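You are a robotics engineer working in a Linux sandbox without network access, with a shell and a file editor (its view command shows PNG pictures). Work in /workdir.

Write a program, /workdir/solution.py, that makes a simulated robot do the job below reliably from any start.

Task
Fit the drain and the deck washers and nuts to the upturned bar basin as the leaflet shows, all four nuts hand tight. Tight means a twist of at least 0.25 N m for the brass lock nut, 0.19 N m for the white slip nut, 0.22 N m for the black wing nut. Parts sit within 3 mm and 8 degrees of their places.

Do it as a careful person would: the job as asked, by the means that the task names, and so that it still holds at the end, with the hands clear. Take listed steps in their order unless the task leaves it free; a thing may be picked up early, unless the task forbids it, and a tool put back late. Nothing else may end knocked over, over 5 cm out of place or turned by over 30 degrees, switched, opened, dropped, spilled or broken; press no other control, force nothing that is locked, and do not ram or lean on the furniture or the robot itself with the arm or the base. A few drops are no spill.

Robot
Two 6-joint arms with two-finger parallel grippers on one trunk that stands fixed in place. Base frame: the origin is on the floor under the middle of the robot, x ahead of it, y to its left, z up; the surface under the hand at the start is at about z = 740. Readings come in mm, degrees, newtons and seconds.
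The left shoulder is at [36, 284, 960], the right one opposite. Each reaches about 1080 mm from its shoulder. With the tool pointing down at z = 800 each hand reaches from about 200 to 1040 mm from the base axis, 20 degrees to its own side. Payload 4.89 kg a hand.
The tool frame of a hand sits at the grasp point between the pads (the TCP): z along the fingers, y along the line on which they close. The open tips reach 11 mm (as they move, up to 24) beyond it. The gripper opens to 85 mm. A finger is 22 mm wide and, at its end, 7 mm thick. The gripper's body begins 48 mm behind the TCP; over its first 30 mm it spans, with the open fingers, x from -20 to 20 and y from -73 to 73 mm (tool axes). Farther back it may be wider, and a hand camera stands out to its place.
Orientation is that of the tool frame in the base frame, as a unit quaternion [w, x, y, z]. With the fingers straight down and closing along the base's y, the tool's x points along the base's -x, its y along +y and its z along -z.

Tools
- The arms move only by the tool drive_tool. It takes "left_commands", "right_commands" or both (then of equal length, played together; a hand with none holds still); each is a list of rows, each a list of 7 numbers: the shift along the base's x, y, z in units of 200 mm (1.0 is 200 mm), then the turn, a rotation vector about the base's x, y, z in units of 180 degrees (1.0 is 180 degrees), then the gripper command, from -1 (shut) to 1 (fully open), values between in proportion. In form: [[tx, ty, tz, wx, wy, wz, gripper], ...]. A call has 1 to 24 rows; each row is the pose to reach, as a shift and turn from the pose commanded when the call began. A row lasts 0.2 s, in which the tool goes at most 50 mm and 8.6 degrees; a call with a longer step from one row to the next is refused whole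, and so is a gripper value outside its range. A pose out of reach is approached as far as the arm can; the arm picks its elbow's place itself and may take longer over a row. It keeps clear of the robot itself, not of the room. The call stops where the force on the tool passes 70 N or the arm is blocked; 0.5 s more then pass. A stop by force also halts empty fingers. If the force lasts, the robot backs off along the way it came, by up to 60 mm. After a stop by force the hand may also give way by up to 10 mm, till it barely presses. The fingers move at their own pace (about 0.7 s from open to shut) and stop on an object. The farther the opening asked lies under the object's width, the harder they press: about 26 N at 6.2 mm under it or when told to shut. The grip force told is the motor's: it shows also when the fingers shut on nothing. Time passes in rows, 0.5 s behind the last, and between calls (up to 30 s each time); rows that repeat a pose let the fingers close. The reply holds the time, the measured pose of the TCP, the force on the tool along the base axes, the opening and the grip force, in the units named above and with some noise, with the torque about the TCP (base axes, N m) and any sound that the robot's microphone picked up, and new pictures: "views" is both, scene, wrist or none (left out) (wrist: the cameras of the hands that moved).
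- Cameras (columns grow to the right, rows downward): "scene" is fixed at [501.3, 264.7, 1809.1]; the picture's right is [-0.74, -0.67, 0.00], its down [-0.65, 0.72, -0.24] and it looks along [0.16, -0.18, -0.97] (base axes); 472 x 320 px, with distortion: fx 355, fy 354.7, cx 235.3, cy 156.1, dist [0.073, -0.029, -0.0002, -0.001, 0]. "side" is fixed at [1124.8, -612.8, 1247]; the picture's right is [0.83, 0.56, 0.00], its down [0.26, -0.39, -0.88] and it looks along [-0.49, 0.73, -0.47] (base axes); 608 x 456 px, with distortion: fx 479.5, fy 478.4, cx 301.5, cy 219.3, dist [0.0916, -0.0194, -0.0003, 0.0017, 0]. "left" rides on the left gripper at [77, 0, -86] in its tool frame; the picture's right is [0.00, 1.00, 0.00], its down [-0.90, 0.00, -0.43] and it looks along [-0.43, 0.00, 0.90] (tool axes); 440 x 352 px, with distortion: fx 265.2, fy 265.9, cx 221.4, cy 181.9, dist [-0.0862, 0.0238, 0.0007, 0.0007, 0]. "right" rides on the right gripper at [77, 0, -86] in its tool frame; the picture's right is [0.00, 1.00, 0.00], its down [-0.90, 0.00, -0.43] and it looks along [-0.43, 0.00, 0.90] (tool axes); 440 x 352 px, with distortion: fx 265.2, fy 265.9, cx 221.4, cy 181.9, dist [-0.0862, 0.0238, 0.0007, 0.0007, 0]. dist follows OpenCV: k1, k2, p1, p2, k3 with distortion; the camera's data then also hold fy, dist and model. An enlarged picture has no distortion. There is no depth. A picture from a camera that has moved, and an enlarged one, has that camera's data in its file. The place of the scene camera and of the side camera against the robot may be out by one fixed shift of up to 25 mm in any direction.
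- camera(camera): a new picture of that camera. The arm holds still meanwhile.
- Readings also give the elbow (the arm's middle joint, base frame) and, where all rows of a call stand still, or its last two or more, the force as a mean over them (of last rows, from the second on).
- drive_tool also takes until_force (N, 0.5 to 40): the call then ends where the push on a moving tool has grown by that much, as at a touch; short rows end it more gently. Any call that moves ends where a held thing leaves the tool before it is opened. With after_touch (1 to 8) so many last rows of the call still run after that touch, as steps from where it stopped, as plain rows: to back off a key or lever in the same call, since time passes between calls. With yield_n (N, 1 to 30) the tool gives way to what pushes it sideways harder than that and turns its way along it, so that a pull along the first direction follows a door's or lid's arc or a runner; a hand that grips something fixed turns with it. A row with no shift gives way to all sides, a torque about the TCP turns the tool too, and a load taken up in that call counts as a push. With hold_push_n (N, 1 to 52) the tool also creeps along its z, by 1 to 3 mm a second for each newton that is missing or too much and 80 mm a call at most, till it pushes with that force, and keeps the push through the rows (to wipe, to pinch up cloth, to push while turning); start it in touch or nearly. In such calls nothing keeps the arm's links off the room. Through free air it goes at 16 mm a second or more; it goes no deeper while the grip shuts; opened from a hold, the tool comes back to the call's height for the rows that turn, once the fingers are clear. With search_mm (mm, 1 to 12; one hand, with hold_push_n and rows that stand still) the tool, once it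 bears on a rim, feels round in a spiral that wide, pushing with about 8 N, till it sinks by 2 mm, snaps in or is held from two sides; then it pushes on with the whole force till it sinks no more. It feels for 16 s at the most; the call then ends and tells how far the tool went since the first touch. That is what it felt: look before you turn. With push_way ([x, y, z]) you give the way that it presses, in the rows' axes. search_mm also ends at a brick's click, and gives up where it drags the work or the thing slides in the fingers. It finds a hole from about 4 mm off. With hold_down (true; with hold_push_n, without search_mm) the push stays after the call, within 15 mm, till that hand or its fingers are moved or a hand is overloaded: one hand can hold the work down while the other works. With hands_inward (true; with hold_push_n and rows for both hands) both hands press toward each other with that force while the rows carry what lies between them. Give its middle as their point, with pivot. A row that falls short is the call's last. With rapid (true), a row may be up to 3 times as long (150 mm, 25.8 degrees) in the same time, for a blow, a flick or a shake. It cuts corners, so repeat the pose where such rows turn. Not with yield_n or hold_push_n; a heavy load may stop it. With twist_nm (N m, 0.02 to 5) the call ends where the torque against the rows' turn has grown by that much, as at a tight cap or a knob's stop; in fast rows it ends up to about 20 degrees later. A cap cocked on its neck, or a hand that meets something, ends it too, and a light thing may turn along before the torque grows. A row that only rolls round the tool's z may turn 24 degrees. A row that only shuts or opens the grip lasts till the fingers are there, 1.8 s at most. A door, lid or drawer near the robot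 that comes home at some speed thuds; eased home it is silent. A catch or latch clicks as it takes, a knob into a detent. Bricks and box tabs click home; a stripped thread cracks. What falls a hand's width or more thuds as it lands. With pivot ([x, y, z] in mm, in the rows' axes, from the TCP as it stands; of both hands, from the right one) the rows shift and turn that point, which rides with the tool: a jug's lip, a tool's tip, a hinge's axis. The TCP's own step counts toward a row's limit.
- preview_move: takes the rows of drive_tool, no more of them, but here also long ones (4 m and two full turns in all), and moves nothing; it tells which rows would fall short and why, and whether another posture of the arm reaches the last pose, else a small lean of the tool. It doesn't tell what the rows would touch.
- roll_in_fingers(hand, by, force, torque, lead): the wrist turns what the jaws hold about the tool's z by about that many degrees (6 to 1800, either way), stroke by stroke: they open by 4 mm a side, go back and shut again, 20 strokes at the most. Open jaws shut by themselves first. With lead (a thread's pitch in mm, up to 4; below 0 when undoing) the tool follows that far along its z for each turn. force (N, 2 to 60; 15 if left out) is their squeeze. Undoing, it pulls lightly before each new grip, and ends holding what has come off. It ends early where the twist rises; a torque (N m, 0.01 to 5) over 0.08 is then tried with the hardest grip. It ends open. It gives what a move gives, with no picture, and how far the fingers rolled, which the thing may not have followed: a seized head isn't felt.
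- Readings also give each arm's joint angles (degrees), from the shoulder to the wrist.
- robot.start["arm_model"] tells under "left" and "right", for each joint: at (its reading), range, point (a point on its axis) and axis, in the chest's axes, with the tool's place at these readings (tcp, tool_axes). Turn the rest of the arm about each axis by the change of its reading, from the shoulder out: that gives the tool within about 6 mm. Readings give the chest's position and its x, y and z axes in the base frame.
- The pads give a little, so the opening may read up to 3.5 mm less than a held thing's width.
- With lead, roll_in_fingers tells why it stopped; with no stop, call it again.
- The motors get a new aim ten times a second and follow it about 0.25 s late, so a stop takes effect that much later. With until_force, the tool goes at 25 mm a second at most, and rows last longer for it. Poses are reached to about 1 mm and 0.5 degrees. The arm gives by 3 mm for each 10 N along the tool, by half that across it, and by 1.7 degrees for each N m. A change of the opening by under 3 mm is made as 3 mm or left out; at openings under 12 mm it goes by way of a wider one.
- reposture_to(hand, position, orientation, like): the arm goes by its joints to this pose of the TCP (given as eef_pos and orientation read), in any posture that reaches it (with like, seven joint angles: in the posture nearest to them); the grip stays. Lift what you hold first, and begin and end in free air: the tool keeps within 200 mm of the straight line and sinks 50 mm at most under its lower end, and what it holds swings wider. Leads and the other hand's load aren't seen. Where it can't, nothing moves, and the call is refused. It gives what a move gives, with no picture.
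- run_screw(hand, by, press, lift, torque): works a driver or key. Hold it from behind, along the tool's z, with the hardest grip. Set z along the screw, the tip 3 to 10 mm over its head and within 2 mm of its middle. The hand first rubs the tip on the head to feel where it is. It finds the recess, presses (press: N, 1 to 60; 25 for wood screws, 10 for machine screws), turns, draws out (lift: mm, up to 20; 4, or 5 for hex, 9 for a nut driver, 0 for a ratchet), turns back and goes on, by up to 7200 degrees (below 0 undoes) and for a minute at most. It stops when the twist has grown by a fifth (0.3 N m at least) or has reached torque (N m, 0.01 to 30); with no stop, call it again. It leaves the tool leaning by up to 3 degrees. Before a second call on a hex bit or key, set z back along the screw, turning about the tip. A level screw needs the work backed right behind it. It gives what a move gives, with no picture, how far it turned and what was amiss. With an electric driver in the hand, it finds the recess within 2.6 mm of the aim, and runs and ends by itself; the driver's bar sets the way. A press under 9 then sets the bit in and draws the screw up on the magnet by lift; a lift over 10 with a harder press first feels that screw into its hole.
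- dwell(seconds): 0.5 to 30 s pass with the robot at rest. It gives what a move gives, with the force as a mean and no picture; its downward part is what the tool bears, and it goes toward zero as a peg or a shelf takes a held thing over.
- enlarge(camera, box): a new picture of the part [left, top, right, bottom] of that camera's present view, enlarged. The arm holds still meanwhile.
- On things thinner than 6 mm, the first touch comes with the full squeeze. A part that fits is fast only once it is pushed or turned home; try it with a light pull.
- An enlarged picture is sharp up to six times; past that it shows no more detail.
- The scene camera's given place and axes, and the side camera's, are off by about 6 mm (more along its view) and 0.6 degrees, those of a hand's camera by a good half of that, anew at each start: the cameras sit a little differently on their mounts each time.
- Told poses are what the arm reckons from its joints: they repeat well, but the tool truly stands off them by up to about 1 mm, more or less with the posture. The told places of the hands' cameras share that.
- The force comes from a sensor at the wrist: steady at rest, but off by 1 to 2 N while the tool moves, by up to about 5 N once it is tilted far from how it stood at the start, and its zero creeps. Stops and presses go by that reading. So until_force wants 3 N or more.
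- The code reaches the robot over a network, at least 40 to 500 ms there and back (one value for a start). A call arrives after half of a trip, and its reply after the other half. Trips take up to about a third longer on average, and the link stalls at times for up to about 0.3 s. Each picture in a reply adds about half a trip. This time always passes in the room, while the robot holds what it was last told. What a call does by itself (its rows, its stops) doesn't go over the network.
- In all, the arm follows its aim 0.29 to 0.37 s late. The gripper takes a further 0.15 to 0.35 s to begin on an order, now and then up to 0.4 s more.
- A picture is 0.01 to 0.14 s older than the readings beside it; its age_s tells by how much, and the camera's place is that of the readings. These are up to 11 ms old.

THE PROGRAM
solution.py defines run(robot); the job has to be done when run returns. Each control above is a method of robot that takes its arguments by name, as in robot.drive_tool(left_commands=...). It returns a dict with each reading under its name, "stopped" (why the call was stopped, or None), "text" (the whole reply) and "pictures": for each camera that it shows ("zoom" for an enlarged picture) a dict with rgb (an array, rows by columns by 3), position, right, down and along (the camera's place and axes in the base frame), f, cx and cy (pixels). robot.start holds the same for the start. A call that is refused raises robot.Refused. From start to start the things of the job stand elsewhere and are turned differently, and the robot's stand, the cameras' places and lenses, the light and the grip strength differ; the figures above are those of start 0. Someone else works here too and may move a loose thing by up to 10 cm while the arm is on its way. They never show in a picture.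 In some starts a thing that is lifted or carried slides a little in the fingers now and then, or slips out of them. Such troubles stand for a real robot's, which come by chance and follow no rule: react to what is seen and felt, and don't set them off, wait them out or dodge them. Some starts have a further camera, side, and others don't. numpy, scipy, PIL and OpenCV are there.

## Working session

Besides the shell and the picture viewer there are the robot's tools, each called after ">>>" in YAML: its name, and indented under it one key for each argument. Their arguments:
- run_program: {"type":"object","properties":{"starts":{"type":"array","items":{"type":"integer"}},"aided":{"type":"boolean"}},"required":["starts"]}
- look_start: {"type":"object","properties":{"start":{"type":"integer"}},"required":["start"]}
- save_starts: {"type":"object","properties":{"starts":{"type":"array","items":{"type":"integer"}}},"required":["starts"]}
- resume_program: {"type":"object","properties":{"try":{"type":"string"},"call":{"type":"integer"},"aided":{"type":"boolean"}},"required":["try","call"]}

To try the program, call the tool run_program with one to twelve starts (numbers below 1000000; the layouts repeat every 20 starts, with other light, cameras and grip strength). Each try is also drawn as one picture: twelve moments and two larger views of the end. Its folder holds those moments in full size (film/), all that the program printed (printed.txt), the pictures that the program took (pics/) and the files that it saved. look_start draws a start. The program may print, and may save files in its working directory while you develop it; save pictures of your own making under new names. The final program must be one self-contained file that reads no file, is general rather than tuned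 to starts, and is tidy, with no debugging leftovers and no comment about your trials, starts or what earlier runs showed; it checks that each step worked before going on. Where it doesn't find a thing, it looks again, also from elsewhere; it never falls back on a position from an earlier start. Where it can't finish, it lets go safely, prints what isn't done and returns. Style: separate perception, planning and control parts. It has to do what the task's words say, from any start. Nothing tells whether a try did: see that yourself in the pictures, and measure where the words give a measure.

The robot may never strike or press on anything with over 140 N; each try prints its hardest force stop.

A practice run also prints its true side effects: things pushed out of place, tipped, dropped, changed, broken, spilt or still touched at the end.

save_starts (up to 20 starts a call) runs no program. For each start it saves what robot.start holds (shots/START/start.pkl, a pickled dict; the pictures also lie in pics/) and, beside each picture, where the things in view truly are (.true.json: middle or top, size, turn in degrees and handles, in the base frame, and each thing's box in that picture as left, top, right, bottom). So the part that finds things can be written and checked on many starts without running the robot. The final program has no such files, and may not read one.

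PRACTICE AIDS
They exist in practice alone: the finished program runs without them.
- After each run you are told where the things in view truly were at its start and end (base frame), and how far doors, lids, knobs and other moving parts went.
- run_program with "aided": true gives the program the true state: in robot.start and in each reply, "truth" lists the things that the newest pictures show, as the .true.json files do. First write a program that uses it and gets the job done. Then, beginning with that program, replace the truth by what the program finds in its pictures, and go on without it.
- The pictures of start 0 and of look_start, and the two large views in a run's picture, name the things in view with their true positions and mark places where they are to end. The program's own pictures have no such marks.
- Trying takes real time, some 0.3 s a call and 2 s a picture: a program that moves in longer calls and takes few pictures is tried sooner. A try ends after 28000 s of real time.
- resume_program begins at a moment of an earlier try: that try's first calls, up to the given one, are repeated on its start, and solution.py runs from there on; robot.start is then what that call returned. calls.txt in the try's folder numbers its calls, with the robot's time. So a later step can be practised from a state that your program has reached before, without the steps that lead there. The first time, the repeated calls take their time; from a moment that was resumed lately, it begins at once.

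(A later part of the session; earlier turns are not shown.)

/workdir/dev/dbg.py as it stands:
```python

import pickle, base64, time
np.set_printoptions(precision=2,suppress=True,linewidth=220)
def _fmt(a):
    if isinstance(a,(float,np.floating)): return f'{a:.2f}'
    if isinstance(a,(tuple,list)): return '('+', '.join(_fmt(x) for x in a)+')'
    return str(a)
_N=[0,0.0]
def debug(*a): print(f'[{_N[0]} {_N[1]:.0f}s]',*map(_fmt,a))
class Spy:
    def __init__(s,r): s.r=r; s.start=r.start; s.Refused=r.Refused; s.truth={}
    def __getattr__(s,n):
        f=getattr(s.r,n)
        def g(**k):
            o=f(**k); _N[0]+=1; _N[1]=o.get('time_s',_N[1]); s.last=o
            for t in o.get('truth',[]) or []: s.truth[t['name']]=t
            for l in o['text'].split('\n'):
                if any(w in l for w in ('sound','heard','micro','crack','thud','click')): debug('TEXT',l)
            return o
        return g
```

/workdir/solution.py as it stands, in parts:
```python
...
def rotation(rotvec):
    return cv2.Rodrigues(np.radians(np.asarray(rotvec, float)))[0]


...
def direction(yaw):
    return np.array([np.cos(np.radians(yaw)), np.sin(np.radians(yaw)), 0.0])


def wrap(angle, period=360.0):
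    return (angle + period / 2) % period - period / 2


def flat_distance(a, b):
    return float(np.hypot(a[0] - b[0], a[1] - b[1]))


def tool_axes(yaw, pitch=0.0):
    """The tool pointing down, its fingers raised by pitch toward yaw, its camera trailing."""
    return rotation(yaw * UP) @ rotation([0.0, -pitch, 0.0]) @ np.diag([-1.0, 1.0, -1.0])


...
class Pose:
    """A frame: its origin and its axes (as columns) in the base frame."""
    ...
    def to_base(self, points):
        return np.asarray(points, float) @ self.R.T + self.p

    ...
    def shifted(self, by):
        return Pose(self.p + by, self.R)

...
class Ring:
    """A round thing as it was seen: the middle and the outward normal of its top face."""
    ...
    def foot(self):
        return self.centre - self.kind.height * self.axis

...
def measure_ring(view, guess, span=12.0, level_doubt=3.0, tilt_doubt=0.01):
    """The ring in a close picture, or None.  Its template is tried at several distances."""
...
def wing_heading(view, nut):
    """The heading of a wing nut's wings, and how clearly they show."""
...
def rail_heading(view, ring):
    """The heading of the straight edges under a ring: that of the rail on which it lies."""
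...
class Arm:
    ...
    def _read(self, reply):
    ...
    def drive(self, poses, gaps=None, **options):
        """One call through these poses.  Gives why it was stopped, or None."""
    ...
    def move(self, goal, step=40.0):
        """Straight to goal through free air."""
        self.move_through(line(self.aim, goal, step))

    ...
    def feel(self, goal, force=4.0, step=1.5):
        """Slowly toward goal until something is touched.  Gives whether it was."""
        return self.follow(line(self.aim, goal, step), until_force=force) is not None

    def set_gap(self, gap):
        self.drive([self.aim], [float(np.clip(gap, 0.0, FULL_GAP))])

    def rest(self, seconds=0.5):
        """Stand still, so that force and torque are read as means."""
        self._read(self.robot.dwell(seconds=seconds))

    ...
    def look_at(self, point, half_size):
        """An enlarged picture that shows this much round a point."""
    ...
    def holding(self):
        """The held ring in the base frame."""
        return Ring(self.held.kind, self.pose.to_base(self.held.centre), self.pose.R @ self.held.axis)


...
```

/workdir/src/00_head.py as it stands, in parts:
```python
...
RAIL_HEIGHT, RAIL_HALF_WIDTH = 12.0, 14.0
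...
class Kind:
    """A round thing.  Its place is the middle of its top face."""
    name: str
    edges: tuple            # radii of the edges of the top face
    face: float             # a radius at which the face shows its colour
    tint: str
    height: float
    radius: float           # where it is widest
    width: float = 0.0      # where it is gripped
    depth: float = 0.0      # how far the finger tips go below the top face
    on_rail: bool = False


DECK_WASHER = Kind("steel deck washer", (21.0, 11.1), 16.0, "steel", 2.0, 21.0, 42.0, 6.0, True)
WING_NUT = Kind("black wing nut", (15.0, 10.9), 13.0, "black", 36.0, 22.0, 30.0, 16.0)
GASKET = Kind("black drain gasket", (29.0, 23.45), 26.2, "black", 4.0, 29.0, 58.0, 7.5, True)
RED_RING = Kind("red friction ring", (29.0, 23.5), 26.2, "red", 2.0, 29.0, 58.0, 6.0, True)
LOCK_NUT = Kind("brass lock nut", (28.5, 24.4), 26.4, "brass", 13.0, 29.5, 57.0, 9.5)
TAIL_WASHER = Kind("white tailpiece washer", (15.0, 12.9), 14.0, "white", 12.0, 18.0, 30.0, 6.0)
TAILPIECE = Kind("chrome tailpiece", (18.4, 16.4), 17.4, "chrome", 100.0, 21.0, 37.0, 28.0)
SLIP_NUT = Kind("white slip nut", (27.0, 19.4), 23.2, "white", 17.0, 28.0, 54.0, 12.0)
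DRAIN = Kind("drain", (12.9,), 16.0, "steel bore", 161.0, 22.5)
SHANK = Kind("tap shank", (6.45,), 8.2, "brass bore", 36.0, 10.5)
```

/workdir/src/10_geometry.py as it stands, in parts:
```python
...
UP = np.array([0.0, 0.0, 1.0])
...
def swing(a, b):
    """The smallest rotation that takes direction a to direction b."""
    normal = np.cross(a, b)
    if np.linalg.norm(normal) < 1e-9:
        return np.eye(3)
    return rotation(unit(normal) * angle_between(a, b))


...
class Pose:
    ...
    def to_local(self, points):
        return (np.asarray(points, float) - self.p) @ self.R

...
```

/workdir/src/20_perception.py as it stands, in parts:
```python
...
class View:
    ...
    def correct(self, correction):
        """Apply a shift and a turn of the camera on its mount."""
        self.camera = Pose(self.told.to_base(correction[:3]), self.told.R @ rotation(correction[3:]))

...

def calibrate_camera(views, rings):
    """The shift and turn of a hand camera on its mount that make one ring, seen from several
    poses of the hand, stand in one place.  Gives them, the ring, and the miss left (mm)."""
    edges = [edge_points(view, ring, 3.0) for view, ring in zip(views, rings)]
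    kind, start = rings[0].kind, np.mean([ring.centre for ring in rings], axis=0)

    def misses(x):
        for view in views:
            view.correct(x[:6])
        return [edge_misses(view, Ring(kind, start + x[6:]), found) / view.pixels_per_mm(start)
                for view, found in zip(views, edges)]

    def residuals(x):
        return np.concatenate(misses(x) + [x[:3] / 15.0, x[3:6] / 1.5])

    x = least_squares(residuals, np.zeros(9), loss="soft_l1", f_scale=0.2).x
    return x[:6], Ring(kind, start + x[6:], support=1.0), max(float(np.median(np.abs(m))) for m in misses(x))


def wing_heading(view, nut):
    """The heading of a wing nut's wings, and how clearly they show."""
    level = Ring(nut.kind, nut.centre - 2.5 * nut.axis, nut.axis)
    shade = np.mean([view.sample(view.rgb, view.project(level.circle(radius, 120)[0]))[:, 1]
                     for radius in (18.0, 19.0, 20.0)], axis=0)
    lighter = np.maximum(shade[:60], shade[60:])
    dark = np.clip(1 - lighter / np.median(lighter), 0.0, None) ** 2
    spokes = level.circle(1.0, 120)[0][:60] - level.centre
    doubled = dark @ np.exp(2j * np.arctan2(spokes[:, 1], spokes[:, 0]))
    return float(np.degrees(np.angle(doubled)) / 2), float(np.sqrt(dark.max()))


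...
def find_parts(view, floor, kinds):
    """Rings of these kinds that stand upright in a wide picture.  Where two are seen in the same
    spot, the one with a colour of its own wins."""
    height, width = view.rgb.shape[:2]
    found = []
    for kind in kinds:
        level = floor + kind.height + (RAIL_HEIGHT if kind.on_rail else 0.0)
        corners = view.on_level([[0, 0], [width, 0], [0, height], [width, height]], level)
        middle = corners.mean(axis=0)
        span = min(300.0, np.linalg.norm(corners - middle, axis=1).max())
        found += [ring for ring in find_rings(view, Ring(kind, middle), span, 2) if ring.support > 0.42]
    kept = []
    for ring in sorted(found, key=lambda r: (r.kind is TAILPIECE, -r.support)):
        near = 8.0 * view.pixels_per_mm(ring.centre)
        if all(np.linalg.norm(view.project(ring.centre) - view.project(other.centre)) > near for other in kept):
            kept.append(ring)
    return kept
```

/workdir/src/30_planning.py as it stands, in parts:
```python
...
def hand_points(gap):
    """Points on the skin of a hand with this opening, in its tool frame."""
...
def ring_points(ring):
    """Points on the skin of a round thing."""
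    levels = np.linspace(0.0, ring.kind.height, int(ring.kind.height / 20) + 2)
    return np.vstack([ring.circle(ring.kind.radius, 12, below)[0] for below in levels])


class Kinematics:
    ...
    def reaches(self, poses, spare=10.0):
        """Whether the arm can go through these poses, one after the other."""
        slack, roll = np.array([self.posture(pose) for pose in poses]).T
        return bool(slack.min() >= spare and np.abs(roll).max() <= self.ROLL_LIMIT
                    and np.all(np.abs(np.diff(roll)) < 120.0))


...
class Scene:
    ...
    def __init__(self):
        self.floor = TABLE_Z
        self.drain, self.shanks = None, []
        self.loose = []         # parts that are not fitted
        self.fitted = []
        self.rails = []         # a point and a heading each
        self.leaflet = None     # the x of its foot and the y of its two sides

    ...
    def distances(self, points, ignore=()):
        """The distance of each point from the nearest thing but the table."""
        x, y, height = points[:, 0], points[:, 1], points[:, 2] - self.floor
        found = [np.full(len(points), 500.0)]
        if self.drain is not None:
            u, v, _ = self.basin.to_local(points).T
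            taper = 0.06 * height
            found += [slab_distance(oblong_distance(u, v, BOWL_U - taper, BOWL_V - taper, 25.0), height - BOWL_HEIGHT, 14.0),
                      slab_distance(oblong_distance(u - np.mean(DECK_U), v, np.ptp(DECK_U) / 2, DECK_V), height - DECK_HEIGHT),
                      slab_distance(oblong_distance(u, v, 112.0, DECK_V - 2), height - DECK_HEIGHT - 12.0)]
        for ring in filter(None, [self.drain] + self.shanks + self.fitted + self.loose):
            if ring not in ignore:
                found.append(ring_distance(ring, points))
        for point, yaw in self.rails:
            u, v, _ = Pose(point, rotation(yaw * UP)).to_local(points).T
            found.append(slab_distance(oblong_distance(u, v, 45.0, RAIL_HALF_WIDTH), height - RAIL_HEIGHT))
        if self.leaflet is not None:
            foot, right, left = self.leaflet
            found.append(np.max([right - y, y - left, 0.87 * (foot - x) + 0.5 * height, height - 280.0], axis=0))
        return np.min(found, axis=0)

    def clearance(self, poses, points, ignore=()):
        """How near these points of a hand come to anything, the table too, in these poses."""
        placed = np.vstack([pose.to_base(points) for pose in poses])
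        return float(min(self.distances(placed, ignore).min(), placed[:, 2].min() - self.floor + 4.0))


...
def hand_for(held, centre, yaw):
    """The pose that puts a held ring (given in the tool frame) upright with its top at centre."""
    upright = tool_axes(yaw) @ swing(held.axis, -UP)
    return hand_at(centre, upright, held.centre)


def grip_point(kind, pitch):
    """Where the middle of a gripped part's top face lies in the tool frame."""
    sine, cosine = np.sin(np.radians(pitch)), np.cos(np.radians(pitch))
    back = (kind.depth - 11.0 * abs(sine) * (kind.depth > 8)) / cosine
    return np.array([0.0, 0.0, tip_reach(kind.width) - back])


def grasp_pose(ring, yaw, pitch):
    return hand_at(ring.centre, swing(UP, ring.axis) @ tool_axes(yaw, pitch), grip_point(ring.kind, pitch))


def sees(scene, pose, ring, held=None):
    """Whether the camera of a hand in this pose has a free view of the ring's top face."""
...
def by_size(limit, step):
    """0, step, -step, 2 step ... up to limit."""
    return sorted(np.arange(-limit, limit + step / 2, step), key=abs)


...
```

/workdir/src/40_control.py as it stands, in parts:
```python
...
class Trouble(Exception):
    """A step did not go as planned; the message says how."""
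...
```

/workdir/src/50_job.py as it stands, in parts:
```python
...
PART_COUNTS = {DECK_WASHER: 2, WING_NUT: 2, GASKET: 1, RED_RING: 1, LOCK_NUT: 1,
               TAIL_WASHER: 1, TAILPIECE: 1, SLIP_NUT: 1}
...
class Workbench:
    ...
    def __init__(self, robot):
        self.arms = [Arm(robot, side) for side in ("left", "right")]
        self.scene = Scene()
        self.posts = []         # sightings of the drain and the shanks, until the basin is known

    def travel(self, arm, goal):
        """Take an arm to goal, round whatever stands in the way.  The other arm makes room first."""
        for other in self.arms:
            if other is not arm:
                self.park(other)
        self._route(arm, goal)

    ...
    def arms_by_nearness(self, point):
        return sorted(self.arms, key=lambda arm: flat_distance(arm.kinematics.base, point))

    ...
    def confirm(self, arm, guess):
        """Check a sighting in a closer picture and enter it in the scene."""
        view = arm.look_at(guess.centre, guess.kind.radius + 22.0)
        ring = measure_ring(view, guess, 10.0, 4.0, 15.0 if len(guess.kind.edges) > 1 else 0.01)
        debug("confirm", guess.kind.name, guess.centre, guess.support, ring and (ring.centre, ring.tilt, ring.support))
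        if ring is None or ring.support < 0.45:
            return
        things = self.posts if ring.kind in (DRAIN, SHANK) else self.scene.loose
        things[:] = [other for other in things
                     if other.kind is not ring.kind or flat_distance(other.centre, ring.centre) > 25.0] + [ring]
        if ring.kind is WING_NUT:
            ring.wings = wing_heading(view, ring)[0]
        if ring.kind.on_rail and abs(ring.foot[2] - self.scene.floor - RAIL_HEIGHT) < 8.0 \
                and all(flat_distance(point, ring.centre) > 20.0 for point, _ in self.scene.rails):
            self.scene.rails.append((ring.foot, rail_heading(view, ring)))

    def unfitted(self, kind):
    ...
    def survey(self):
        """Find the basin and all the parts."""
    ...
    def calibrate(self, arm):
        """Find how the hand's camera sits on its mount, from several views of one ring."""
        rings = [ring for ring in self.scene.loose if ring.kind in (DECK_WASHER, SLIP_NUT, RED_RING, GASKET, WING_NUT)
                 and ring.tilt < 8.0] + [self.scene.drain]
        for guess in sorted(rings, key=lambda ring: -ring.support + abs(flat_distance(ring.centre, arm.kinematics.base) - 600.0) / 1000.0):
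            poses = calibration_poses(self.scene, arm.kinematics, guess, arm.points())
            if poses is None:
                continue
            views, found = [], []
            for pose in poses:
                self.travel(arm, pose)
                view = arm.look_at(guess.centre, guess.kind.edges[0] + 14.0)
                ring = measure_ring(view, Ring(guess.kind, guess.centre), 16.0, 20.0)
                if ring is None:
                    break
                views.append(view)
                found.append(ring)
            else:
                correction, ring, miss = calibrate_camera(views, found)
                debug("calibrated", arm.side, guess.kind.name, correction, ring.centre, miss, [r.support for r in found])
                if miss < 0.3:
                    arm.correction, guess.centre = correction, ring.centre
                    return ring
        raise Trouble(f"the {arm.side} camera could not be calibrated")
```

```bash
cd /workdir && python3 - <<'E'
p='src/20_perception.py'; s=open(p).read()
a=s.index('def calibrate_camera'); b=s.index('def wing_heading')
s=s[:a]+'''def calibrate_camera(views, rings, level):
    """The shift and turn of a hand camera on its mount that make one ring, seen from several poses
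    of the hand, stand in one place at about this level.  Gives them, the place and the worst miss."""
    seen = [view.camera.to_local(ring.centre) for view, ring in zip(views, rings)]

    def misses(x):
        found = []
        for view, local in zip(views, seen):
            view.correct(x[:6])
            miss = swing(local, UP) @ (view.camera.to_local(x[6:]) - local)
            found.append(miss * [1.0, 1.0, 50.0 / np.linalg.norm(local)])
        return np.array(found)

    def residuals(x):
        return np.r_[misses(x).ravel() / 0.3, x[:3] / 4.0, x[3:6] / 0.5, (x[8] - level) / 0.6]

    x = least_squares(residuals, np.r_[np.zeros(6), rings[-1].centre], loss="soft_l1", f_scale=2.0).x
    return x[:6], x[6:], float(np.linalg.norm(misses(x), axis=1).max())


'''+s[b:]
open(p,'w').write(s)

p='src/00_head.py'; s=open(p).read()
s=s.replace('''SHANK = Kind("tap shank", (6.45,), 8.2, "brass bore", 36.0, 10.5)
''','''SHANK = Kind("tap shank", (6.45,), 8.2, "brass bore", 36.0, 10.5)


@dataclass(frozen=True, eq=False)
class Step:
    """One line of the leaflet.  Heights are those of the part's foot over the table."""
    kind: Kind
    post: Kind              # what the part goes on to
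    entry: float            # where it meets that
    seat: float             # where it ends
    twist: float = 0.0      # N m at which a nut is tight
    shank: int = 0          # on which of the two


LEAFLET = [Step(DECK_WASHER, SHANK, 36.0, 8.0, shank=0),
           Step(DECK_WASHER, SHANK, 36.0, 8.0, shank=1),
           Step(WING_NUT, SHANK, 36.0, 10.0, 0.22, shank=0),
           Step(WING_NUT, SHANK, 36.0, 10.0, 0.22, shank=1),
           Step(GASKET, DRAIN, 164.0, 128.0),
           Step(RED_RING, DRAIN, 164.0, 132.0),
           Step(LOCK_NUT, DRAIN, 164.0, 134.0, 0.25),
           Step(TAIL_WASHER, DRAIN, 164.0, 161.0),
           Step(TAILPIECE, TAIL_WASHER, 173.0, 165.0),
           Step(SLIP_NUT, TAILPIECE, 265.0, 153.0, 0.19)]
''')
s=s.replace('''    on_rail: bool = False

''','''    on_rail: bool = False

    @property
    def lying_height(self):
        """How high over the table its top is before it is taken."""
        return self.height + (RAIL_HEIGHT if self.on_rail else 0.0)

''')
open(p,'w').write(s)
p='src/20_perception.py'; s=open(p).read()
s=s.replace("level = floor + kind.height + (RAIL_HEIGHT if kind.on_rail else 0.0)","level = floor + kind.lying_height")
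open(p,'w').write(s)

p='src/50_job.py'; s=open(p).read()
a=s.index("                correction, ring, miss = calibrate_camera"); 
s=s[:a]+'''                correction, centre, miss = calibrate_camera(views, found, self.scene.floor + guess.kind.lying_height)
                debug("calibrated", arm.side, guess.kind.name, correction, centre, miss)
                if miss < 1.3:
                    arm.correction, guess.centre = correction, centre
                    return
        raise Trouble(f"the {arm.side} camera could not be calibrated")
'''
open(p,'w').write(s)
E
cat runs/009_start1/calls.txt | head -12 | cut -c1-220; ls runs/009_start1 runs/009_start1/pics | head -30; python3 -c "
import pickle
s=pickle.load(open('/workdir/shots/1/start.pkl','rb')); print(s.keys()); print(s['text'])"; cat shots/1/pics/000_scene.true.json | head -c 1200
```

```text
1 2.0 s drive_tool
2 3.7 s drive_tool
3 4.2 s enlarge
4 6.4 s enlarge
5 6.8 s enlarge
6 7.4 s enlarge
7 7.8 s enlarge
8 10.2 s drive_tool
9 10.4 s enlarge
10 12.6 s enlarge
11 15.2 s drive_tool
12 15.4 s enlarge
runs/009_start1:
calls.txt
film
film.png
pics
printed.txt
solution.py

runs/009_start1/pics:
000_left.json
000_left.png
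000_right.json
000_right.png
000_scene.json
000_scene.png
000_side.json
000_side.png
003_zoom.json
003_zoom.png
004_zoom.json
004_zoom.png
006_zoom.json
006_zoom.png
007_zoom.json
007_zoom.png
008_zoom.json
008_zoom.png
010_zoom.json
010_zoom.png
011_zoom.json
dict_keys(['stopped', 'text', 'time_s', 'left_eef_pos', 'left_orientation', 'left_wrist_force', 'left_torque', 'left_finger_gap', 'left_grasp_force', 'left_joint angles', 'left_elbow', 'right_eef_pos', 'right_orientation', 'right_wrist_force', 'right_torque', 'right_finger_gap', 'right_grasp_force', 'right_joint angles', 'right_elbow', 'chest position', 'chest axes', 'pictures', 'arm_model'])
time_s: 0.0
left_eef_pos: [637.0, 266.8, 1106.3]
left_orientation: [0.0, -0.001, 1.0, 0.0]
left_wrist_force: [0.0, 0.0, 0.0]
left_torque: [0.0, 0.0, 0.0]
left_finger_gap: 85.1
left_grasp_force: 0.1
left_joint angles: [1.9, 12.3, 0.0, 81.6, 93.9, 90.0, 1.9]
left_elbow: [150.1, 410.0, 1374.9]
right_eef_pos: [654.0, -351.4, 1080.1]
right_orientation: [0.002, -0.001, 1.0, -0.002]
right_wrist_force: [0.0, 0.0, 0.0]
right_torque: [0.0, 0.0, 0.0]
right_finger_gap: 85.1
right_grasp_force: 0.1
right_joint angles: [-6.3, 12.7, 0.0, 85.0, 97.9, 90.1, -6.4]
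right_elbow: [154.0, -423.0, 1375.0]
chest position: [0.1, 0.1, 959.8]
chest axes: [[1.0, 0.0004, 0.0], [-0.0004, 1.0, 0.0], [0.0, 0.0, 1.0]]
{"time_s": 0.0, "things": [{"name": "upturned bar basin", "centre": [730.0, 91.0, 822.0], "size": [320.0, 330.0, 164.0], "yaw": -94.0, "tilt": 0, "foot_top_z": [740.0, 904.0], "box": [210, 152, 317, 261]}, {"name": "black drain gasket", "centre": [600.0, 360.0, 754.0], "size": [58.0, 58.0, 4.0], "yaw": -90.0, "tilt": 0, "foot_top_z": [752.0, 756.0], "box": [330, 148, 348, 163]}, {"name": "red friction ring", "centre": [698.0, 358.0, 753.0], "size": [58.0, 58.0, 2.0], "yaw": -88.0, "tilt": 0, "foot_top_z": [752.0, 754.0], "box": [334, 177, 353, 195]}, {"name": "white tailpiece washer", "centre": [518.0, 303.0, 746.0], "size": [36.0, 36.0, 12.0], "yaw": 131.0, "tilt": 0, "foot_top_z": [740.0, 752.0], "box": [311, 127, 323, 139]}, {"name": "chrome tailpiece", "centre": [610.0, -204.0, 790.0], "size": [42.0, 42.0, 100.0], "yaw": 140.0, "tilt": 0, "foot_top_z": [740.0, 840.0], "box": [153, 169, 173, 186]}, {"name": "steel deck washer", "centre": [608.0, -130.0, 753.0], "size": [42.0, 42.0, 2.0], "yaw": -90.0, "tilt": 0, "foot_top_z": [752.0, 754.0], "box": [182, 168, 195, 181]}, {"name": "steel deck washer", "centre": [676.0, -130.0, 753.0], "size": [42.0, 42.0, 2.0], "yaw": -90.0, "til
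```

View /workdir/runs/009_start1/film.png

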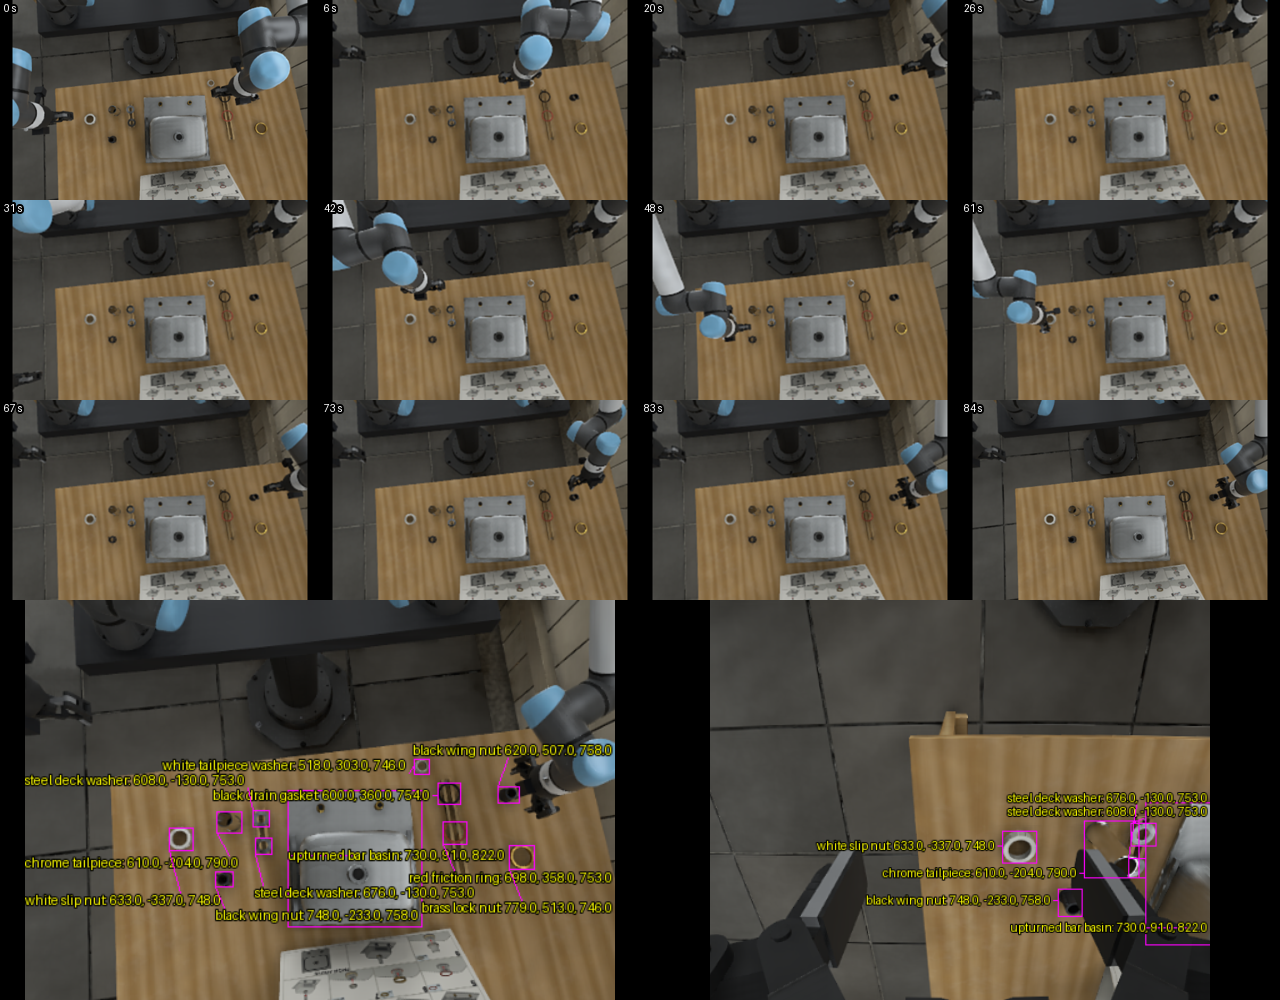

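```bash
cd /workdir && cat >> src/30_planning.py <<'E'


HOVER = 55.0            # how far over its grasp a hand stops to look
PITCHES = (0.0, 10.0, 20.0, 30.0)


@dataclass(frozen=True)
class Grasp:
    yaw: float
    pitch: float
    opening: float
    cost: float


def plan_grasp(scene, kinematics, ring, pitch):
    """The best way to take a lying part at this pitch, or None."""
    kind, best = ring.kind, None
    for yaw, slack in product(by_size(160.0, 10.0), (14.0, 7.0)):
        if kind is WING_NUT:
            yaw += wrap(ring.wings - yaw, 10.0)
            if abs(wrap(yaw - ring.wings, 180.0)) > 21.0:
                continue
        pose = grasp_pose(ring, yaw, pitch)
        way = [pose.shifted(height * ring.axis) for height in (HOVER, 0.6 * HOVER, 0.3 * HOVER, 0.0)]
        if not kinematics.reaches(way[::3]):
            continue
        room = min(scene.clearance(way, hand_points(kind.width + slack), [ring]),
                   scene.clearance([pose], hand_points(kind.width), [ring]))
        cost = abs(yaw) / 60.0 + (14.0 - slack) / 3.0 - min(room, 6.5) + 3.0 * (not sees(scene, way[0], ring))
        if kind is WING_NUT:
            cost += abs(wrap(yaw - ring.wings, 180.0)) / 10.0
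        if room > 1.5 and (best is None or cost < best.cost):
            best = Grasp(yaw, pitch, kind.width + slack, cost)
    return best


def as_gripped(kind, pitch):
    """The ring, in the tool frame, that a grasp at this pitch should give."""
    return Ring(kind, grip_point(kind, pitch), tool_axes(0.0, pitch).T @ UP)


def over_post(scene, held, post, height, yaw):
    """The pose in which a held ring is in line with the post, its foot this high over the table."""
    return hand_for(held, np.r_[post.centre[:2], scene.floor + height + held.kind.height], yaw)


def sighting_pose(scene, kinematics, held, post, step, yaw):
    """A pose near the post from which the camera sees it past the held part; or None."""
    points = np.vstack([hand_points(held.kind.width), ring_points(held)])
    for ahead, lift in sorted(product((0.0, 15.0, 30.0, 45.0, 60.0), (18.0, 30.0, 45.0, 70.0)), key=sum):
        pose = over_post(scene, held, post, step.entry + lift, yaw).shifted(ahead * direction(yaw))
        if kinematics.reaches([pose]) and sees(scene, pose, post, held) and scene.clearance([pose], points) > 12.0:
            return pose
    return None


def plan_seat(scene, kinematics, held, post, step):
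    """The yaw in which to put a held part on its post, and how low the hand can take it; or None."""
    best, least = None, np.inf
    hands = [hand_points(held.kind.width + extra) for extra in (0.0, 9.0)]
    for yaw in by_size(160.0, 20.0):
        top = over_post(scene, held, post, step.entry + 18.0, yaw)
        if not kinematics.reaches([top]):
            continue
        room, low = np.inf, None
        for height in np.linspace(step.entry, step.seat, int((step.entry - step.seat) / 1.5) + 2):
            pose = over_post(scene, held, post, height, yaw)
            if min(scene.clearance([pose], hand) for hand in hands) < 1.5 or not kinematics.reaches([pose]):
                break
            low, room = height, min(room, scene.clearance([pose], hands[1][hands[1][:, 2] < -25.0]))
        if low is None or step.entry - low < min(20.0, step.entry - step.seat - 2.0):
            continue
        cost = abs(yaw) / 60.0 + (low - step.seat) / 3.0 - min(room, 20.0) / 3.0
        if cost < least and sighting_pose(scene, kinematics, held, post, step, yaw) is not None:
            best, least = (yaw, low), cost
    return best
E
python3 - <<'E'
p='/workdir/src/50_job.py'; s=open(p).read()
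s=s.replace('''        self.posts = []         # sightings of the drain and the shanks, until the basin is known
''','''        self.posts = []         # sightings of the drain and the shanks, until the basin is known
        self.uncorrected = []   # an arm, a view and a ring each, seen before that arm was calibrated
''')
s=s.replace('''        if ring.kind is WING_NUT:
            ring.wings = wing_heading(view, ring)[0]
        if ring.kind.on_rail and abs(ring.foot[2] - self.scene.floor - RAIL_HEIGHT) < 8.0 \\
                and all(flat_distance(point, ring.centre) > 20.0 for point, _ in self.scene.rails):
            self.scene.rails.append((ring.foot, rail_heading(view, ring)))
''','''        if not arm.correction.any():
            self.uncorrected.append((arm, view, ring))
        if ring.kind is WING_NUT:
            ring.wings = wing_heading(view, ring)[0]
        if ring.kind.on_rail and abs(ring.foot[2] - self.scene.floor - RAIL_HEIGHT) < 8.0 \\
                and all(flat_distance(other.centre, ring.centre) > 20.0 for other, _ in self.scene.rails):
            self.scene.rails.append((ring, rail_heading(view, ring)))
''')
s=s.replace('''                    arm.correction, guess.centre = correction, centre
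                    return
''','''                    arm.correction = correction
                    for _, view, ring in (entry for entry in self.uncorrected if entry[0] is arm):
                        local = view.camera.to_local(ring.centre)
                        view.correct(correction)
                        ring.centre = view.camera.to_base(local)
                    return
''')
open(p,'w').write(s)
p='/workdir/src/30_planning.py'; s=open(p).read()
s=s.replace("# a point and a heading each","# a ring that lay on it and a heading each")
s=s.replace('''        for point, yaw in self.rails:
            u, v, _ = Pose(point, rotation(yaw * UP)).to_local(points).T''','''        for ring, yaw in self.rails:
            u, v, _ = Pose(ring.centre, rotation(yaw * UP)).to_local(points).T''')
open(p,'w').write(s)
E
cat > src/60_fitter.py <<'E'


class Fitter(Workbench):
    """Takes the parts and puts them on their posts."""

    def post_of(self, step):
        if step.post is SHANK:
            return self.scene.shanks[step.shank]
        return next(ring for ring in [self.scene.drain] + self.scene.fitted if ring.kind is step.post)

    def choose(self, step):
        """A part for this step, the arm to take it with, and how."""
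        post = self.post_of(step)
        parts = sorted((ring for ring in self.scene.loose if ring.kind is step.kind),
                       key=lambda ring: flat_distance(ring.centre, post.centre))
        for pitch, ring in product(PITCHES, parts):
            for arm in self.arms_by_nearness(ring.centre):
                grasp = plan_grasp(self.scene, arm.kinematics, ring, pitch)
                if grasp and plan_seat(self.scene, arm.kinematics, as_gripped(ring.kind, pitch), post, step):
                    return ring, arm, grasp
        raise Trouble(f"no way was found to take the {step.kind.name} to its place")

    def take(self, ring, arm, grasp):
        """Look at a part from close by, grip it and lift it."""
        kind = ring.kind
        self.travel(arm, grasp_pose(ring, grasp.yaw, grasp.pitch).shifted(HOVER * ring.axis))
        arm.set_gap(grasp.opening)
        view = arm.look_at(ring.centre, kind.radius + 16.0)
        seen = measure_ring(view, ring, 12.0, 2.0, 10.0)
        debug("hover", kind.name, arm.side, grasp, seen and (seen.centre, seen.tilt, seen.support))
        if seen is None:
            raise Trouble(f"the {kind.name} is not where it was")
        if seen.tilt < 4.0:
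            seen.axis = UP
        pose = grasp_pose(seen, grasp.yaw, grasp.pitch)
        arm.move(pose.shifted(20.0 * seen.axis))
        if arm.feel(pose, 5.0, 4.0):
            raise Trouble(f"the fingers met something on their way to the {kind.name}")
        arm.set_gap(kind.width - kind.squeeze)
        debug("closed", arm.gap, arm.squeeze, arm.force)
        arm.held = Ring(kind, arm.pose.to_local(seen.centre), seen.axis @ arm.pose.R)
        debug("expect", arm.held.centre, arm.held.axis)
        self.scene.loose.remove(ring)
        arm.move(pose.shifted(35.0 * UP), 20.0)
        self.check_hold(arm)

    def check_hold(self, arm):
        """Measure how the part sits in the fingers."""
        kind = arm.held.kind
        view = arm.look_at(arm.holding().centre, kind.radius + 10.0)
        seen = measure_ring(view, arm.holding(), 8.0, 2.0, 8.0)
        if seen is None:
            raise Trouble(f"the {kind.name} is not in the fingers")
        arm.held = Ring(kind, arm.pose.to_local(seen.centre), seen.axis @ arm.pose.R)
        debug("held", arm.held.centre, arm.held.axis * 57.3, seen.support, "gap", arm.gap, arm.squeeze)

    def line_up(self, arm, step):
        """Bring the held part over its post.  Gives the post as seen, the yaw and the lowest height."""
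        post = self.post_of(step)
        plan = plan_seat(self.scene, arm.kinematics, arm.held, post, step)
        if plan is None:
            raise Trouble(f"the {step.kind.name} can't be put on as it is held")
        yaw, low = plan
        self.travel(arm, sighting_pose(self.scene, arm.kinematics, arm.held, post, step, yaw))
        seen = measure_ring(arm.look_at(post.centre, post.kind.edges[0] + 14.0), post, 12.0, 1.0)
        debug("post", yaw, low, post.centre, seen and (seen.centre, seen.support))
        if seen is None:
            raise Trouble(f"the {post.kind.name} is not where it was")
        post.centre = seen.centre
        self.check_hold(arm)
        arm.move(over_post(self.scene, arm.held, post, step.entry + 18.0, yaw))
        arm.move(over_post(self.scene, arm.held, post, step.entry + 5.0, yaw))
        return post, yaw, low
E
sed -i 's/^    depth: float = 0.0      # how far the finger tips go below the top face/&\n    squeeze: float = 8.0    # by how much less than its width the fingers are asked to open/' src/00_head.py
sed -i 's/42.0, 6.0, True)/42.0, 6.0, on_rail=True)/; s/58.0, 7.5, True)/58.0, 7.5, 3.0, on_rail=True)/; s/58.0, 6.0, True)/58.0, 6.0, 3.0, on_rail=True)/' src/00_head.py
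cat >> dev/dbg.py <<'E'
def save_state(b,name):
    st=dict(n=_N[0],scene=[(k,v) for k,v in [('drain',rs(b.scene.drain)),('shanks',[rs(r) for r in b.scene.shanks]),('loose',[rs(r) for r in b.scene.loose]),('fitted',[rs(r) for r in b.scene.fitted]),('rails',[(rs(r),y) for r,y in b.scene.rails])]],
        arms=[dict(c=a.correction,aim=(a.aim.p,a.aim.R),gap=a.asked_gap,held=a.held and rs(a.held)) for a in b.arms],
        start={k:v for k,v in b.start0.items() if k!='pictures'},pics={s:{k:(v if k!='rgb' else v.shape) for k,v in b.start0['pictures'][s].items()} for s in ('left','right')})
    pickle.dump(st,open(f'state_{name}.pkl','wb')); debug('STATE',name)
def rs(r): return (r.kind.name,r.centre,r.axis,r.support,r.wings)
KINDS={k.name:k for k in list(PART_COUNTS)+[DRAIN,SHANK]}
def ur(t): return Ring(KINDS[t[0]],*t[1:])
def make(robot,cls=None):
    cls=cls or Fitter; spy=Spy(robot)
    if 'STATE' not in globals():
        b=cls(spy); b.start0=robot.start; return b
    st=pickle.loads(base64.b64decode(STATE)); now=robot.start
    s0=dict(st['start']); s0['pictures']={s:dict(p,rgb=np.zeros(p['rgb'],np.uint8)) for s,p in st['pics'].items()}
    spy.start=s0; b=cls(spy); b.start0=s0; _N[0]=st['n']; sc=dict(st['scene'])
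    b.scene.drain=ur(sc['drain'])
    for k in ('shanks','loose','fitted'): setattr(b.scene,k,[ur(t) for t in sc[k]])
    b.scene.rails=[(ur(r),y) for r,y in sc['rails']]
    r=spy.dwell(seconds=0.5)
    for a,d in zip(b.arms,st['arms']):
        a._read(r); a.correction=d['c']; a.aim=Pose(*d['aim']); a.asked_gap=d['gap']; a.held=d['held'] and ur(d['held'])
    return b
def show(a,tag=''): debug(tag,'p',a.pose.p,'yaw',a.pose.yaw,'F',a.force,'T',a.torque,'gap',a.gap,a.squeeze,(a.reply['stopped'] or '')[:110])
def truth(b,word): debug('TRUTH',[(t['centre'],t['yaw'],t['tilt']) for t in b.arms[0].robot.last.get('truth',[]) if word in t['name']])
E
cat > dev/build.sh <<'E'
#!/bin/bash
# usage: build.sh X.py [state.pkl]
cd /workdir; cat src/[0-8]*.py dev/dbg.py dev/$1 > solution.py
if [ -n "$2" ]; then echo "STATE='$(base64 -w0 $2)'" >> solution.py; python3 -c "
import pickle;print('resume at call',pickle.load(open('$2','rb'))['n'])"; fi
python3 -m py_compile solution.py
E
cat > dev/e6.py <<'E'
def run(robot):
    b=make(robot)
    b.survey()
    for a in b.arms: b.calibrate(a)
    debug([(r.kind.name[:8],r.centre) for r in b.scene.loose+b.scene.shanks+[b.scene.drain]])
    save_state(b,'cal')
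    for step in LEAFLET[:3]:
        t=time.time(); ring,arm,g=b.choose(step); debug('choose',time.time()-t)
        b.take(ring,arm,g)
        post,yaw,low=b.line_up(arm,step); arm.rest(); show(arm,'above')
        save_state(b,'above%d'%LEAFLET.index(step))
        hit=arm.feel(over_post(b.scene,arm.held,post,low,yaw),3.5,1.25); show(arm,'felt')
        debug('foot',arm.holding().foot); arm.look_at(post.centre,45); truth(b,step.kind.name)
        if step.twist: return
        if hit:
            arm.drive([arm.aim]*2,hold_push_n=8,search_mm=3); show(arm,'search'); debug(arm.reply['text'][:400])
            b.check_hold(arm); debug('foot',arm.holding().foot)
            arm.feel(arm.aim.shifted((b.scene.floor+low-arm.holding().foot[2])*UP),4,1.25); show(arm,'felt')
        arm.set_gap(step.kind.width+9); arm.held=None
        b.scene.fitted.append(Ring(step.kind,np.r_[post.centre[:2],b.scene.floor+step.seat+step.kind.height]))
        arm.move(arm.aim.shifted(55*UP)); arm.look_at(post.centre,45); truth(b,step.kind.name)
E
dev/build.sh e6.py
```

```text
(no output)
```

>>> run_program:
  starts: [1,4]
  aided: true

```text
start 1: the program crashed; ended at 118 s after 80 calls; force stops 0; side effects: none; picture: runs/010_start1/film.png
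truly, at the start (base frame, mm): upturned bar basin middle [730.0, 91.0, 822.0], turned -94.0 degrees; black drain gasket middle [600.0, 360.0, 754.0], turned -90.0 degrees; red friction ring middle [698.0, 358.0, 753.0], turned -88.0 degrees; white tailpiece washer middle [518.0, 303.0, 746.0], turned 131.0 degrees; chrome tailpiece middle [610.0, -204.0, 790.0], turned 140.0 degrees; steel deck washer middle [608.0, -130.0, 753.0], turned -90.0 degrees; steel deck washer middle [676.0, -130.0, 753.0], turned -90.0 degrees; brass lock nut middle [779.0, 513.0, 746.0], turned 179.0 degrees; white slip nut middle [633.0, -337.0, 748.0], turned -139.0 degrees; black wing nut middle [620.0, 507.0, 758.0], turned 54.0 degrees; black wing nut middle [748.0, -233.0, 758.0], turned -131.0 degrees
truly, at the end (base frame, mm): upturned bar basin middle [730.0, 91.0, 822.0], turned -94.0 degrees; black drain gasket middle [600.0, 360.0, 754.0], turned -90.0 degrees; red friction ring middle [698.0, 358.0, 753.0], turned -88.0 degrees; white tailpiece washer middle [518.0, 303.0, 746.0], turned 131.0 degrees; chrome tailpiece middle [610.0, -204.0, 790.0], turned 140.0 degrees; steel deck washer middle [608.0, -130.0, 753.0], turned -90.0 degrees; steel deck washer middle [611.0, 175.0, 749.0], turned -50.0 degrees; brass lock nut middle [779.0, 513.0, 746.0], turned 179.0 degrees; white slip nut middle [633.0, -337.0, 748.0], turned -139.0 degrees; black wing nut middle [620.0, 507.0, 758.0], turned 54.0 degrees; black wing nut middle [748.0, -233.0, 758.0], turned -131.0 degrees; leaflet middle [1031.0, 99.0, 873.0], turned -89.0 degrees
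k washer [ 675.02 -127.01  754.88] 0.90 ([ 675.85 -126.75  754.17], 0.41, 0.99)
[31 39s] confirm chrome tailpiece [ 608.62 -200.79  840.5 ] 0.71 ([ 608.94 -200.93  839.93], 0.22, 0.91)
[46 64s] calibrated left black wing nut [-0.51 -1.27 -3.27 -0.03 -0.07  0.35] [620.1  506.87 776.22] 0.39
[61 86s] calibrated right white slip nut [-2.8   3.1   0.42  0.31  0.    0.14] [ 634.   -336.75  757.27] 0.25
[61 86s] ((red fric, [697.58 358.54 754.21]), (white ta, [517.69 304.   752.99]), (brass lo, [779.01 513.28 753.32]), (black dr, [600.03 360.17 754.12]), (black wi, [620.04 507.32 774.6 ]), (white sl, [ 633.73 -337.18  757.08]), (black wi, [ 748.7  -232.61  775.19]), (steel de, [ 608.77 -129.49  754.23]), (steel de, [ 676.8  -129.52  754.15]), (chrome t, [ 610.19 -203.64  840.19]), (tap shan, [610.38 176.02 776.59]), (tap shan, [599.75  25.99 775.16]), (drain, [771.96  88.34 902.04]))
[61 86s] STATE cal
[61 86s] choose 1.55
[64 94s] hover steel deck washer right Grasp(yaw=np.float64(0.0), pitch=0.0, opening=56.0, cost=np.float64(-6.5)) ([ 676.9  -129.37  754.12], 0.07, 0.99)
[67 99s] closed 41.90 31.00 [-0.5 -0.1  0.6]
[67 99s] expect [ 0.27 -0.1  16.58] [-0. -0. -1.]
[69 101s] held [-0.3   0.52 16.49] [ -0.07  -0.51 -57.3 ] 0.90 gap 41.90 31.20
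[71 106s] post 40.00 13.89 [610.38 176.02 776.59] ([611.24 176.05 776.57], 0.95)
[72 106s] held [-0.29  0.54 16.52] [ -0.12  -0.48 -57.3 ] 0.88 gap 41.90 31.20
[75 110s] above p [611.  175.  800.2] yaw 39.98 F [-0.4  0.2  0.4] T [-0.02 -0.06  0.01] gap 41.90 31.80 
[75 110s] STATE above0
[76 115s] felt p [611.3 175.5 772.8] yaw 39.98 F [-0.6  0.3  0.1] T [-0.04 -0.1   0.03] gap 41.90 31.50 
[76 115s] foot [611.35 176.03 754.28]
[77 115s] TRUTH (((608.00, -130.00, 753.00), -90.00, 0), ((611.00, 175.00, 755.00), -50.00, 0))
[80 118s] TRUTH (((608.00, -130.00, 753.00), -90.00, 0), ((611.00, 175.00, 749.00), -50.00, 0))
Traceback (most recent call last):
  File "solution.py", line 1170, in run
    t=time.time(); ring,arm,g=b.choose(step); debug('choose',time.time()-t)
                              ~~~~~~~~^^^^^^
  File "solution.py", line 1066, in choose
    raise Trouble(f"no way was found to take the {step.kind.name} to its place")
<run_path>.Trouble: no way was found to take the steel deck washer to its place

start 4: the program crashed; ended at 232 s after 146 calls; force stops 0; side effects: barsink wing0 is still touched; picture: runs/010_start4/film.png
truly, at the start (base frame, mm): upturned bar basin middle [775.0, 69.0, 822.0], turned -81.0 degrees; black drain gasket middle [645.0, 307.0, 754.0], turned -88.0 degrees; red friction ring middle [740.0, 310.0, 753.0], turned -90.0 degrees; white tailpiece washer middle [557.0, 351.0, 746.0], turned -112.0 degrees; chrome tailpiece middle [848.0, -267.0, 790.0], turned 3.0 degrees; steel deck washer middle [658.0, -180.0, 753.0], turned -90.0 degrees; steel deck washer middle [726.0, -180.0, 753.0], turned -90.0 degrees; brass lock nut middle [754.0, 443.0, 746.0], turned -142.0 degrees; white slip nut middle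 [775.0, -327.0, 748.0], turned 75.0 degrees; black wing nut middle [853.0, 442.0, 758.0], turned 31.0 degrees; black wing nut middle [864.0, -195.0, 758.0], turned -104.0 degrees
truly, at the end (base frame, mm): upturned bar basin middle [775.0, 69.0, 822.0], turned -81.0 degrees; black drain gasket middle [645.0, 307.0, 754.0], turned -88.0 degrees; red friction ring middle [740.0, 310.0, 753.0], turned -90.0 degrees; white tailpiece washer middle [557.0, 351.0, 746.0], turned -112.0 degrees; chrome tailpiece middle [802.0, -244.0, 760.0], turned 122.0 degrees; steel deck washer middle [640.0, 124.0, 749.0], turned -130.0 degrees; steel deck washer middle [663.0, -25.0, 749.0], turned -128.0 degrees; brass lock nut middle [754.0, 443.0, 746.0], turned -142.0 degrees; white slip nut middle [775.0, -327.0, 748.0], turned 75.0 degrees; black wing nut middle [670.0, 123.0, 811.0], turned 1.0 degrees; black wing nut middle [866.0, -192.0, 758.0], turned -103.0 degrees; leaflet middle [1102.0, 14.0, 873.0], turned -90.0 degrees
3.  794.3] yaw -39.88 F [0.6 0.6 1.4] T [-0.09  0.07  0.01] gap 42.00 35.80 stopped in row 8 (right hand): the force on the tool changed by as much as was asked; the commanded pose now l
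[127 200s] foot [660.69 -23.02 775.55]
[128 200s] TRUTH (((640.00, 124.00, 749.00), -130.00, 0), ((660.00, -23.00, 777.00), -130.00, 0))
[129 206s] search p [662.  -24.3 788.2] yaw -39.62 F [1.5 0.8 0.8] T [-0.08  0.11  0.02] gap 42.00 35.60 stopped in row 2 (right hand): it sank and bears again, or is held from two sides; the commanded pose is now t
[129 206s] time_s: 205.9
left_eef_pos: [430.2, 429.9, 1090.1]
left_orientation: [0.0, -0.001, 1.0, 0.0]
left_wrist_force: [0.0, 0.7, 0.0]
left_mean force: [-0.12, 0.74, 0.18]
left_torque: [-0.09, 0.03, 0.03]
left_finger_gap: 85.1
left_grasp_force: 0.0
left_joint angles: [-22.7, -20.0, 0.0, 114.0, 94.0, 90.1, -22.6]
left_elbow: [-72.0, 357.0, 1359.0]
right_eef_pos: [662.0, -24.3, 788.2]
right_orientation: [0.
[130 206s] held [-0.69  0.4  19.41] [  6.99  -0.6  -56.87] 0.56 gap 42.00 35.60
[130 206s] foot [662.84 -24.65 766.78]
[131 208s] felt p [662.  -24.3 788.2] yaw -39.62 F [0.9 0.8 1.2] T [-0.09  0.12  0.01] gap 42.00 36.10 stopped in row 3 (right hand): the force on the tool changed by as much as was asked; the commanded pose now l
[134 210s] TRUTH (((640.00, 124.00, 749.00), -130.00, 0), ((663.00, -25.00, 749.00), -128.00, 0))
[134 210s] choose 0.80
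[138 220s] hover black wing nut left Grasp(yaw=np.float64(30.650517932334388), pitch=0.0, opening=44.0, cost=np.float64(-5.989158034461093)) ([852.86 442.43 776.32], 0.24, 0.97)
[141 225s] closed 30.00 36.50 [ 0.2  0.4 -0.2]
[141 225s] expect [-0.05  0.15  7.58] [ 0. -0. -1.]
[143 226s] held [0.22 0.31 7.28] [  0.18  -0.03 -57.3 ] 0.91 gap 30.00 35.90
[145 232s] post 0.00 10.00 [639.87 123.55 775.75] ([639.99 123.78 776.39], 1.00)
Traceback (most recent call last):
  File "solution.py", line 1172, in run
    post,yaw,low=b.line_up(arm,step); arm.rest(); show(arm,'above')
                 ~~~~~~~~~^^^^^^^^^^
  File "solution.py", line 1115, in line_up
    self.check_hold(arm)
    ~~~~~~~~~~~~~~~^^^^^
  File "solution.py", line 1098, in check_hold
    raise Trouble(f"the {kind.name} is not in the fingers")
<run_path>.Trouble: the black wing nut is not in the fingers
```

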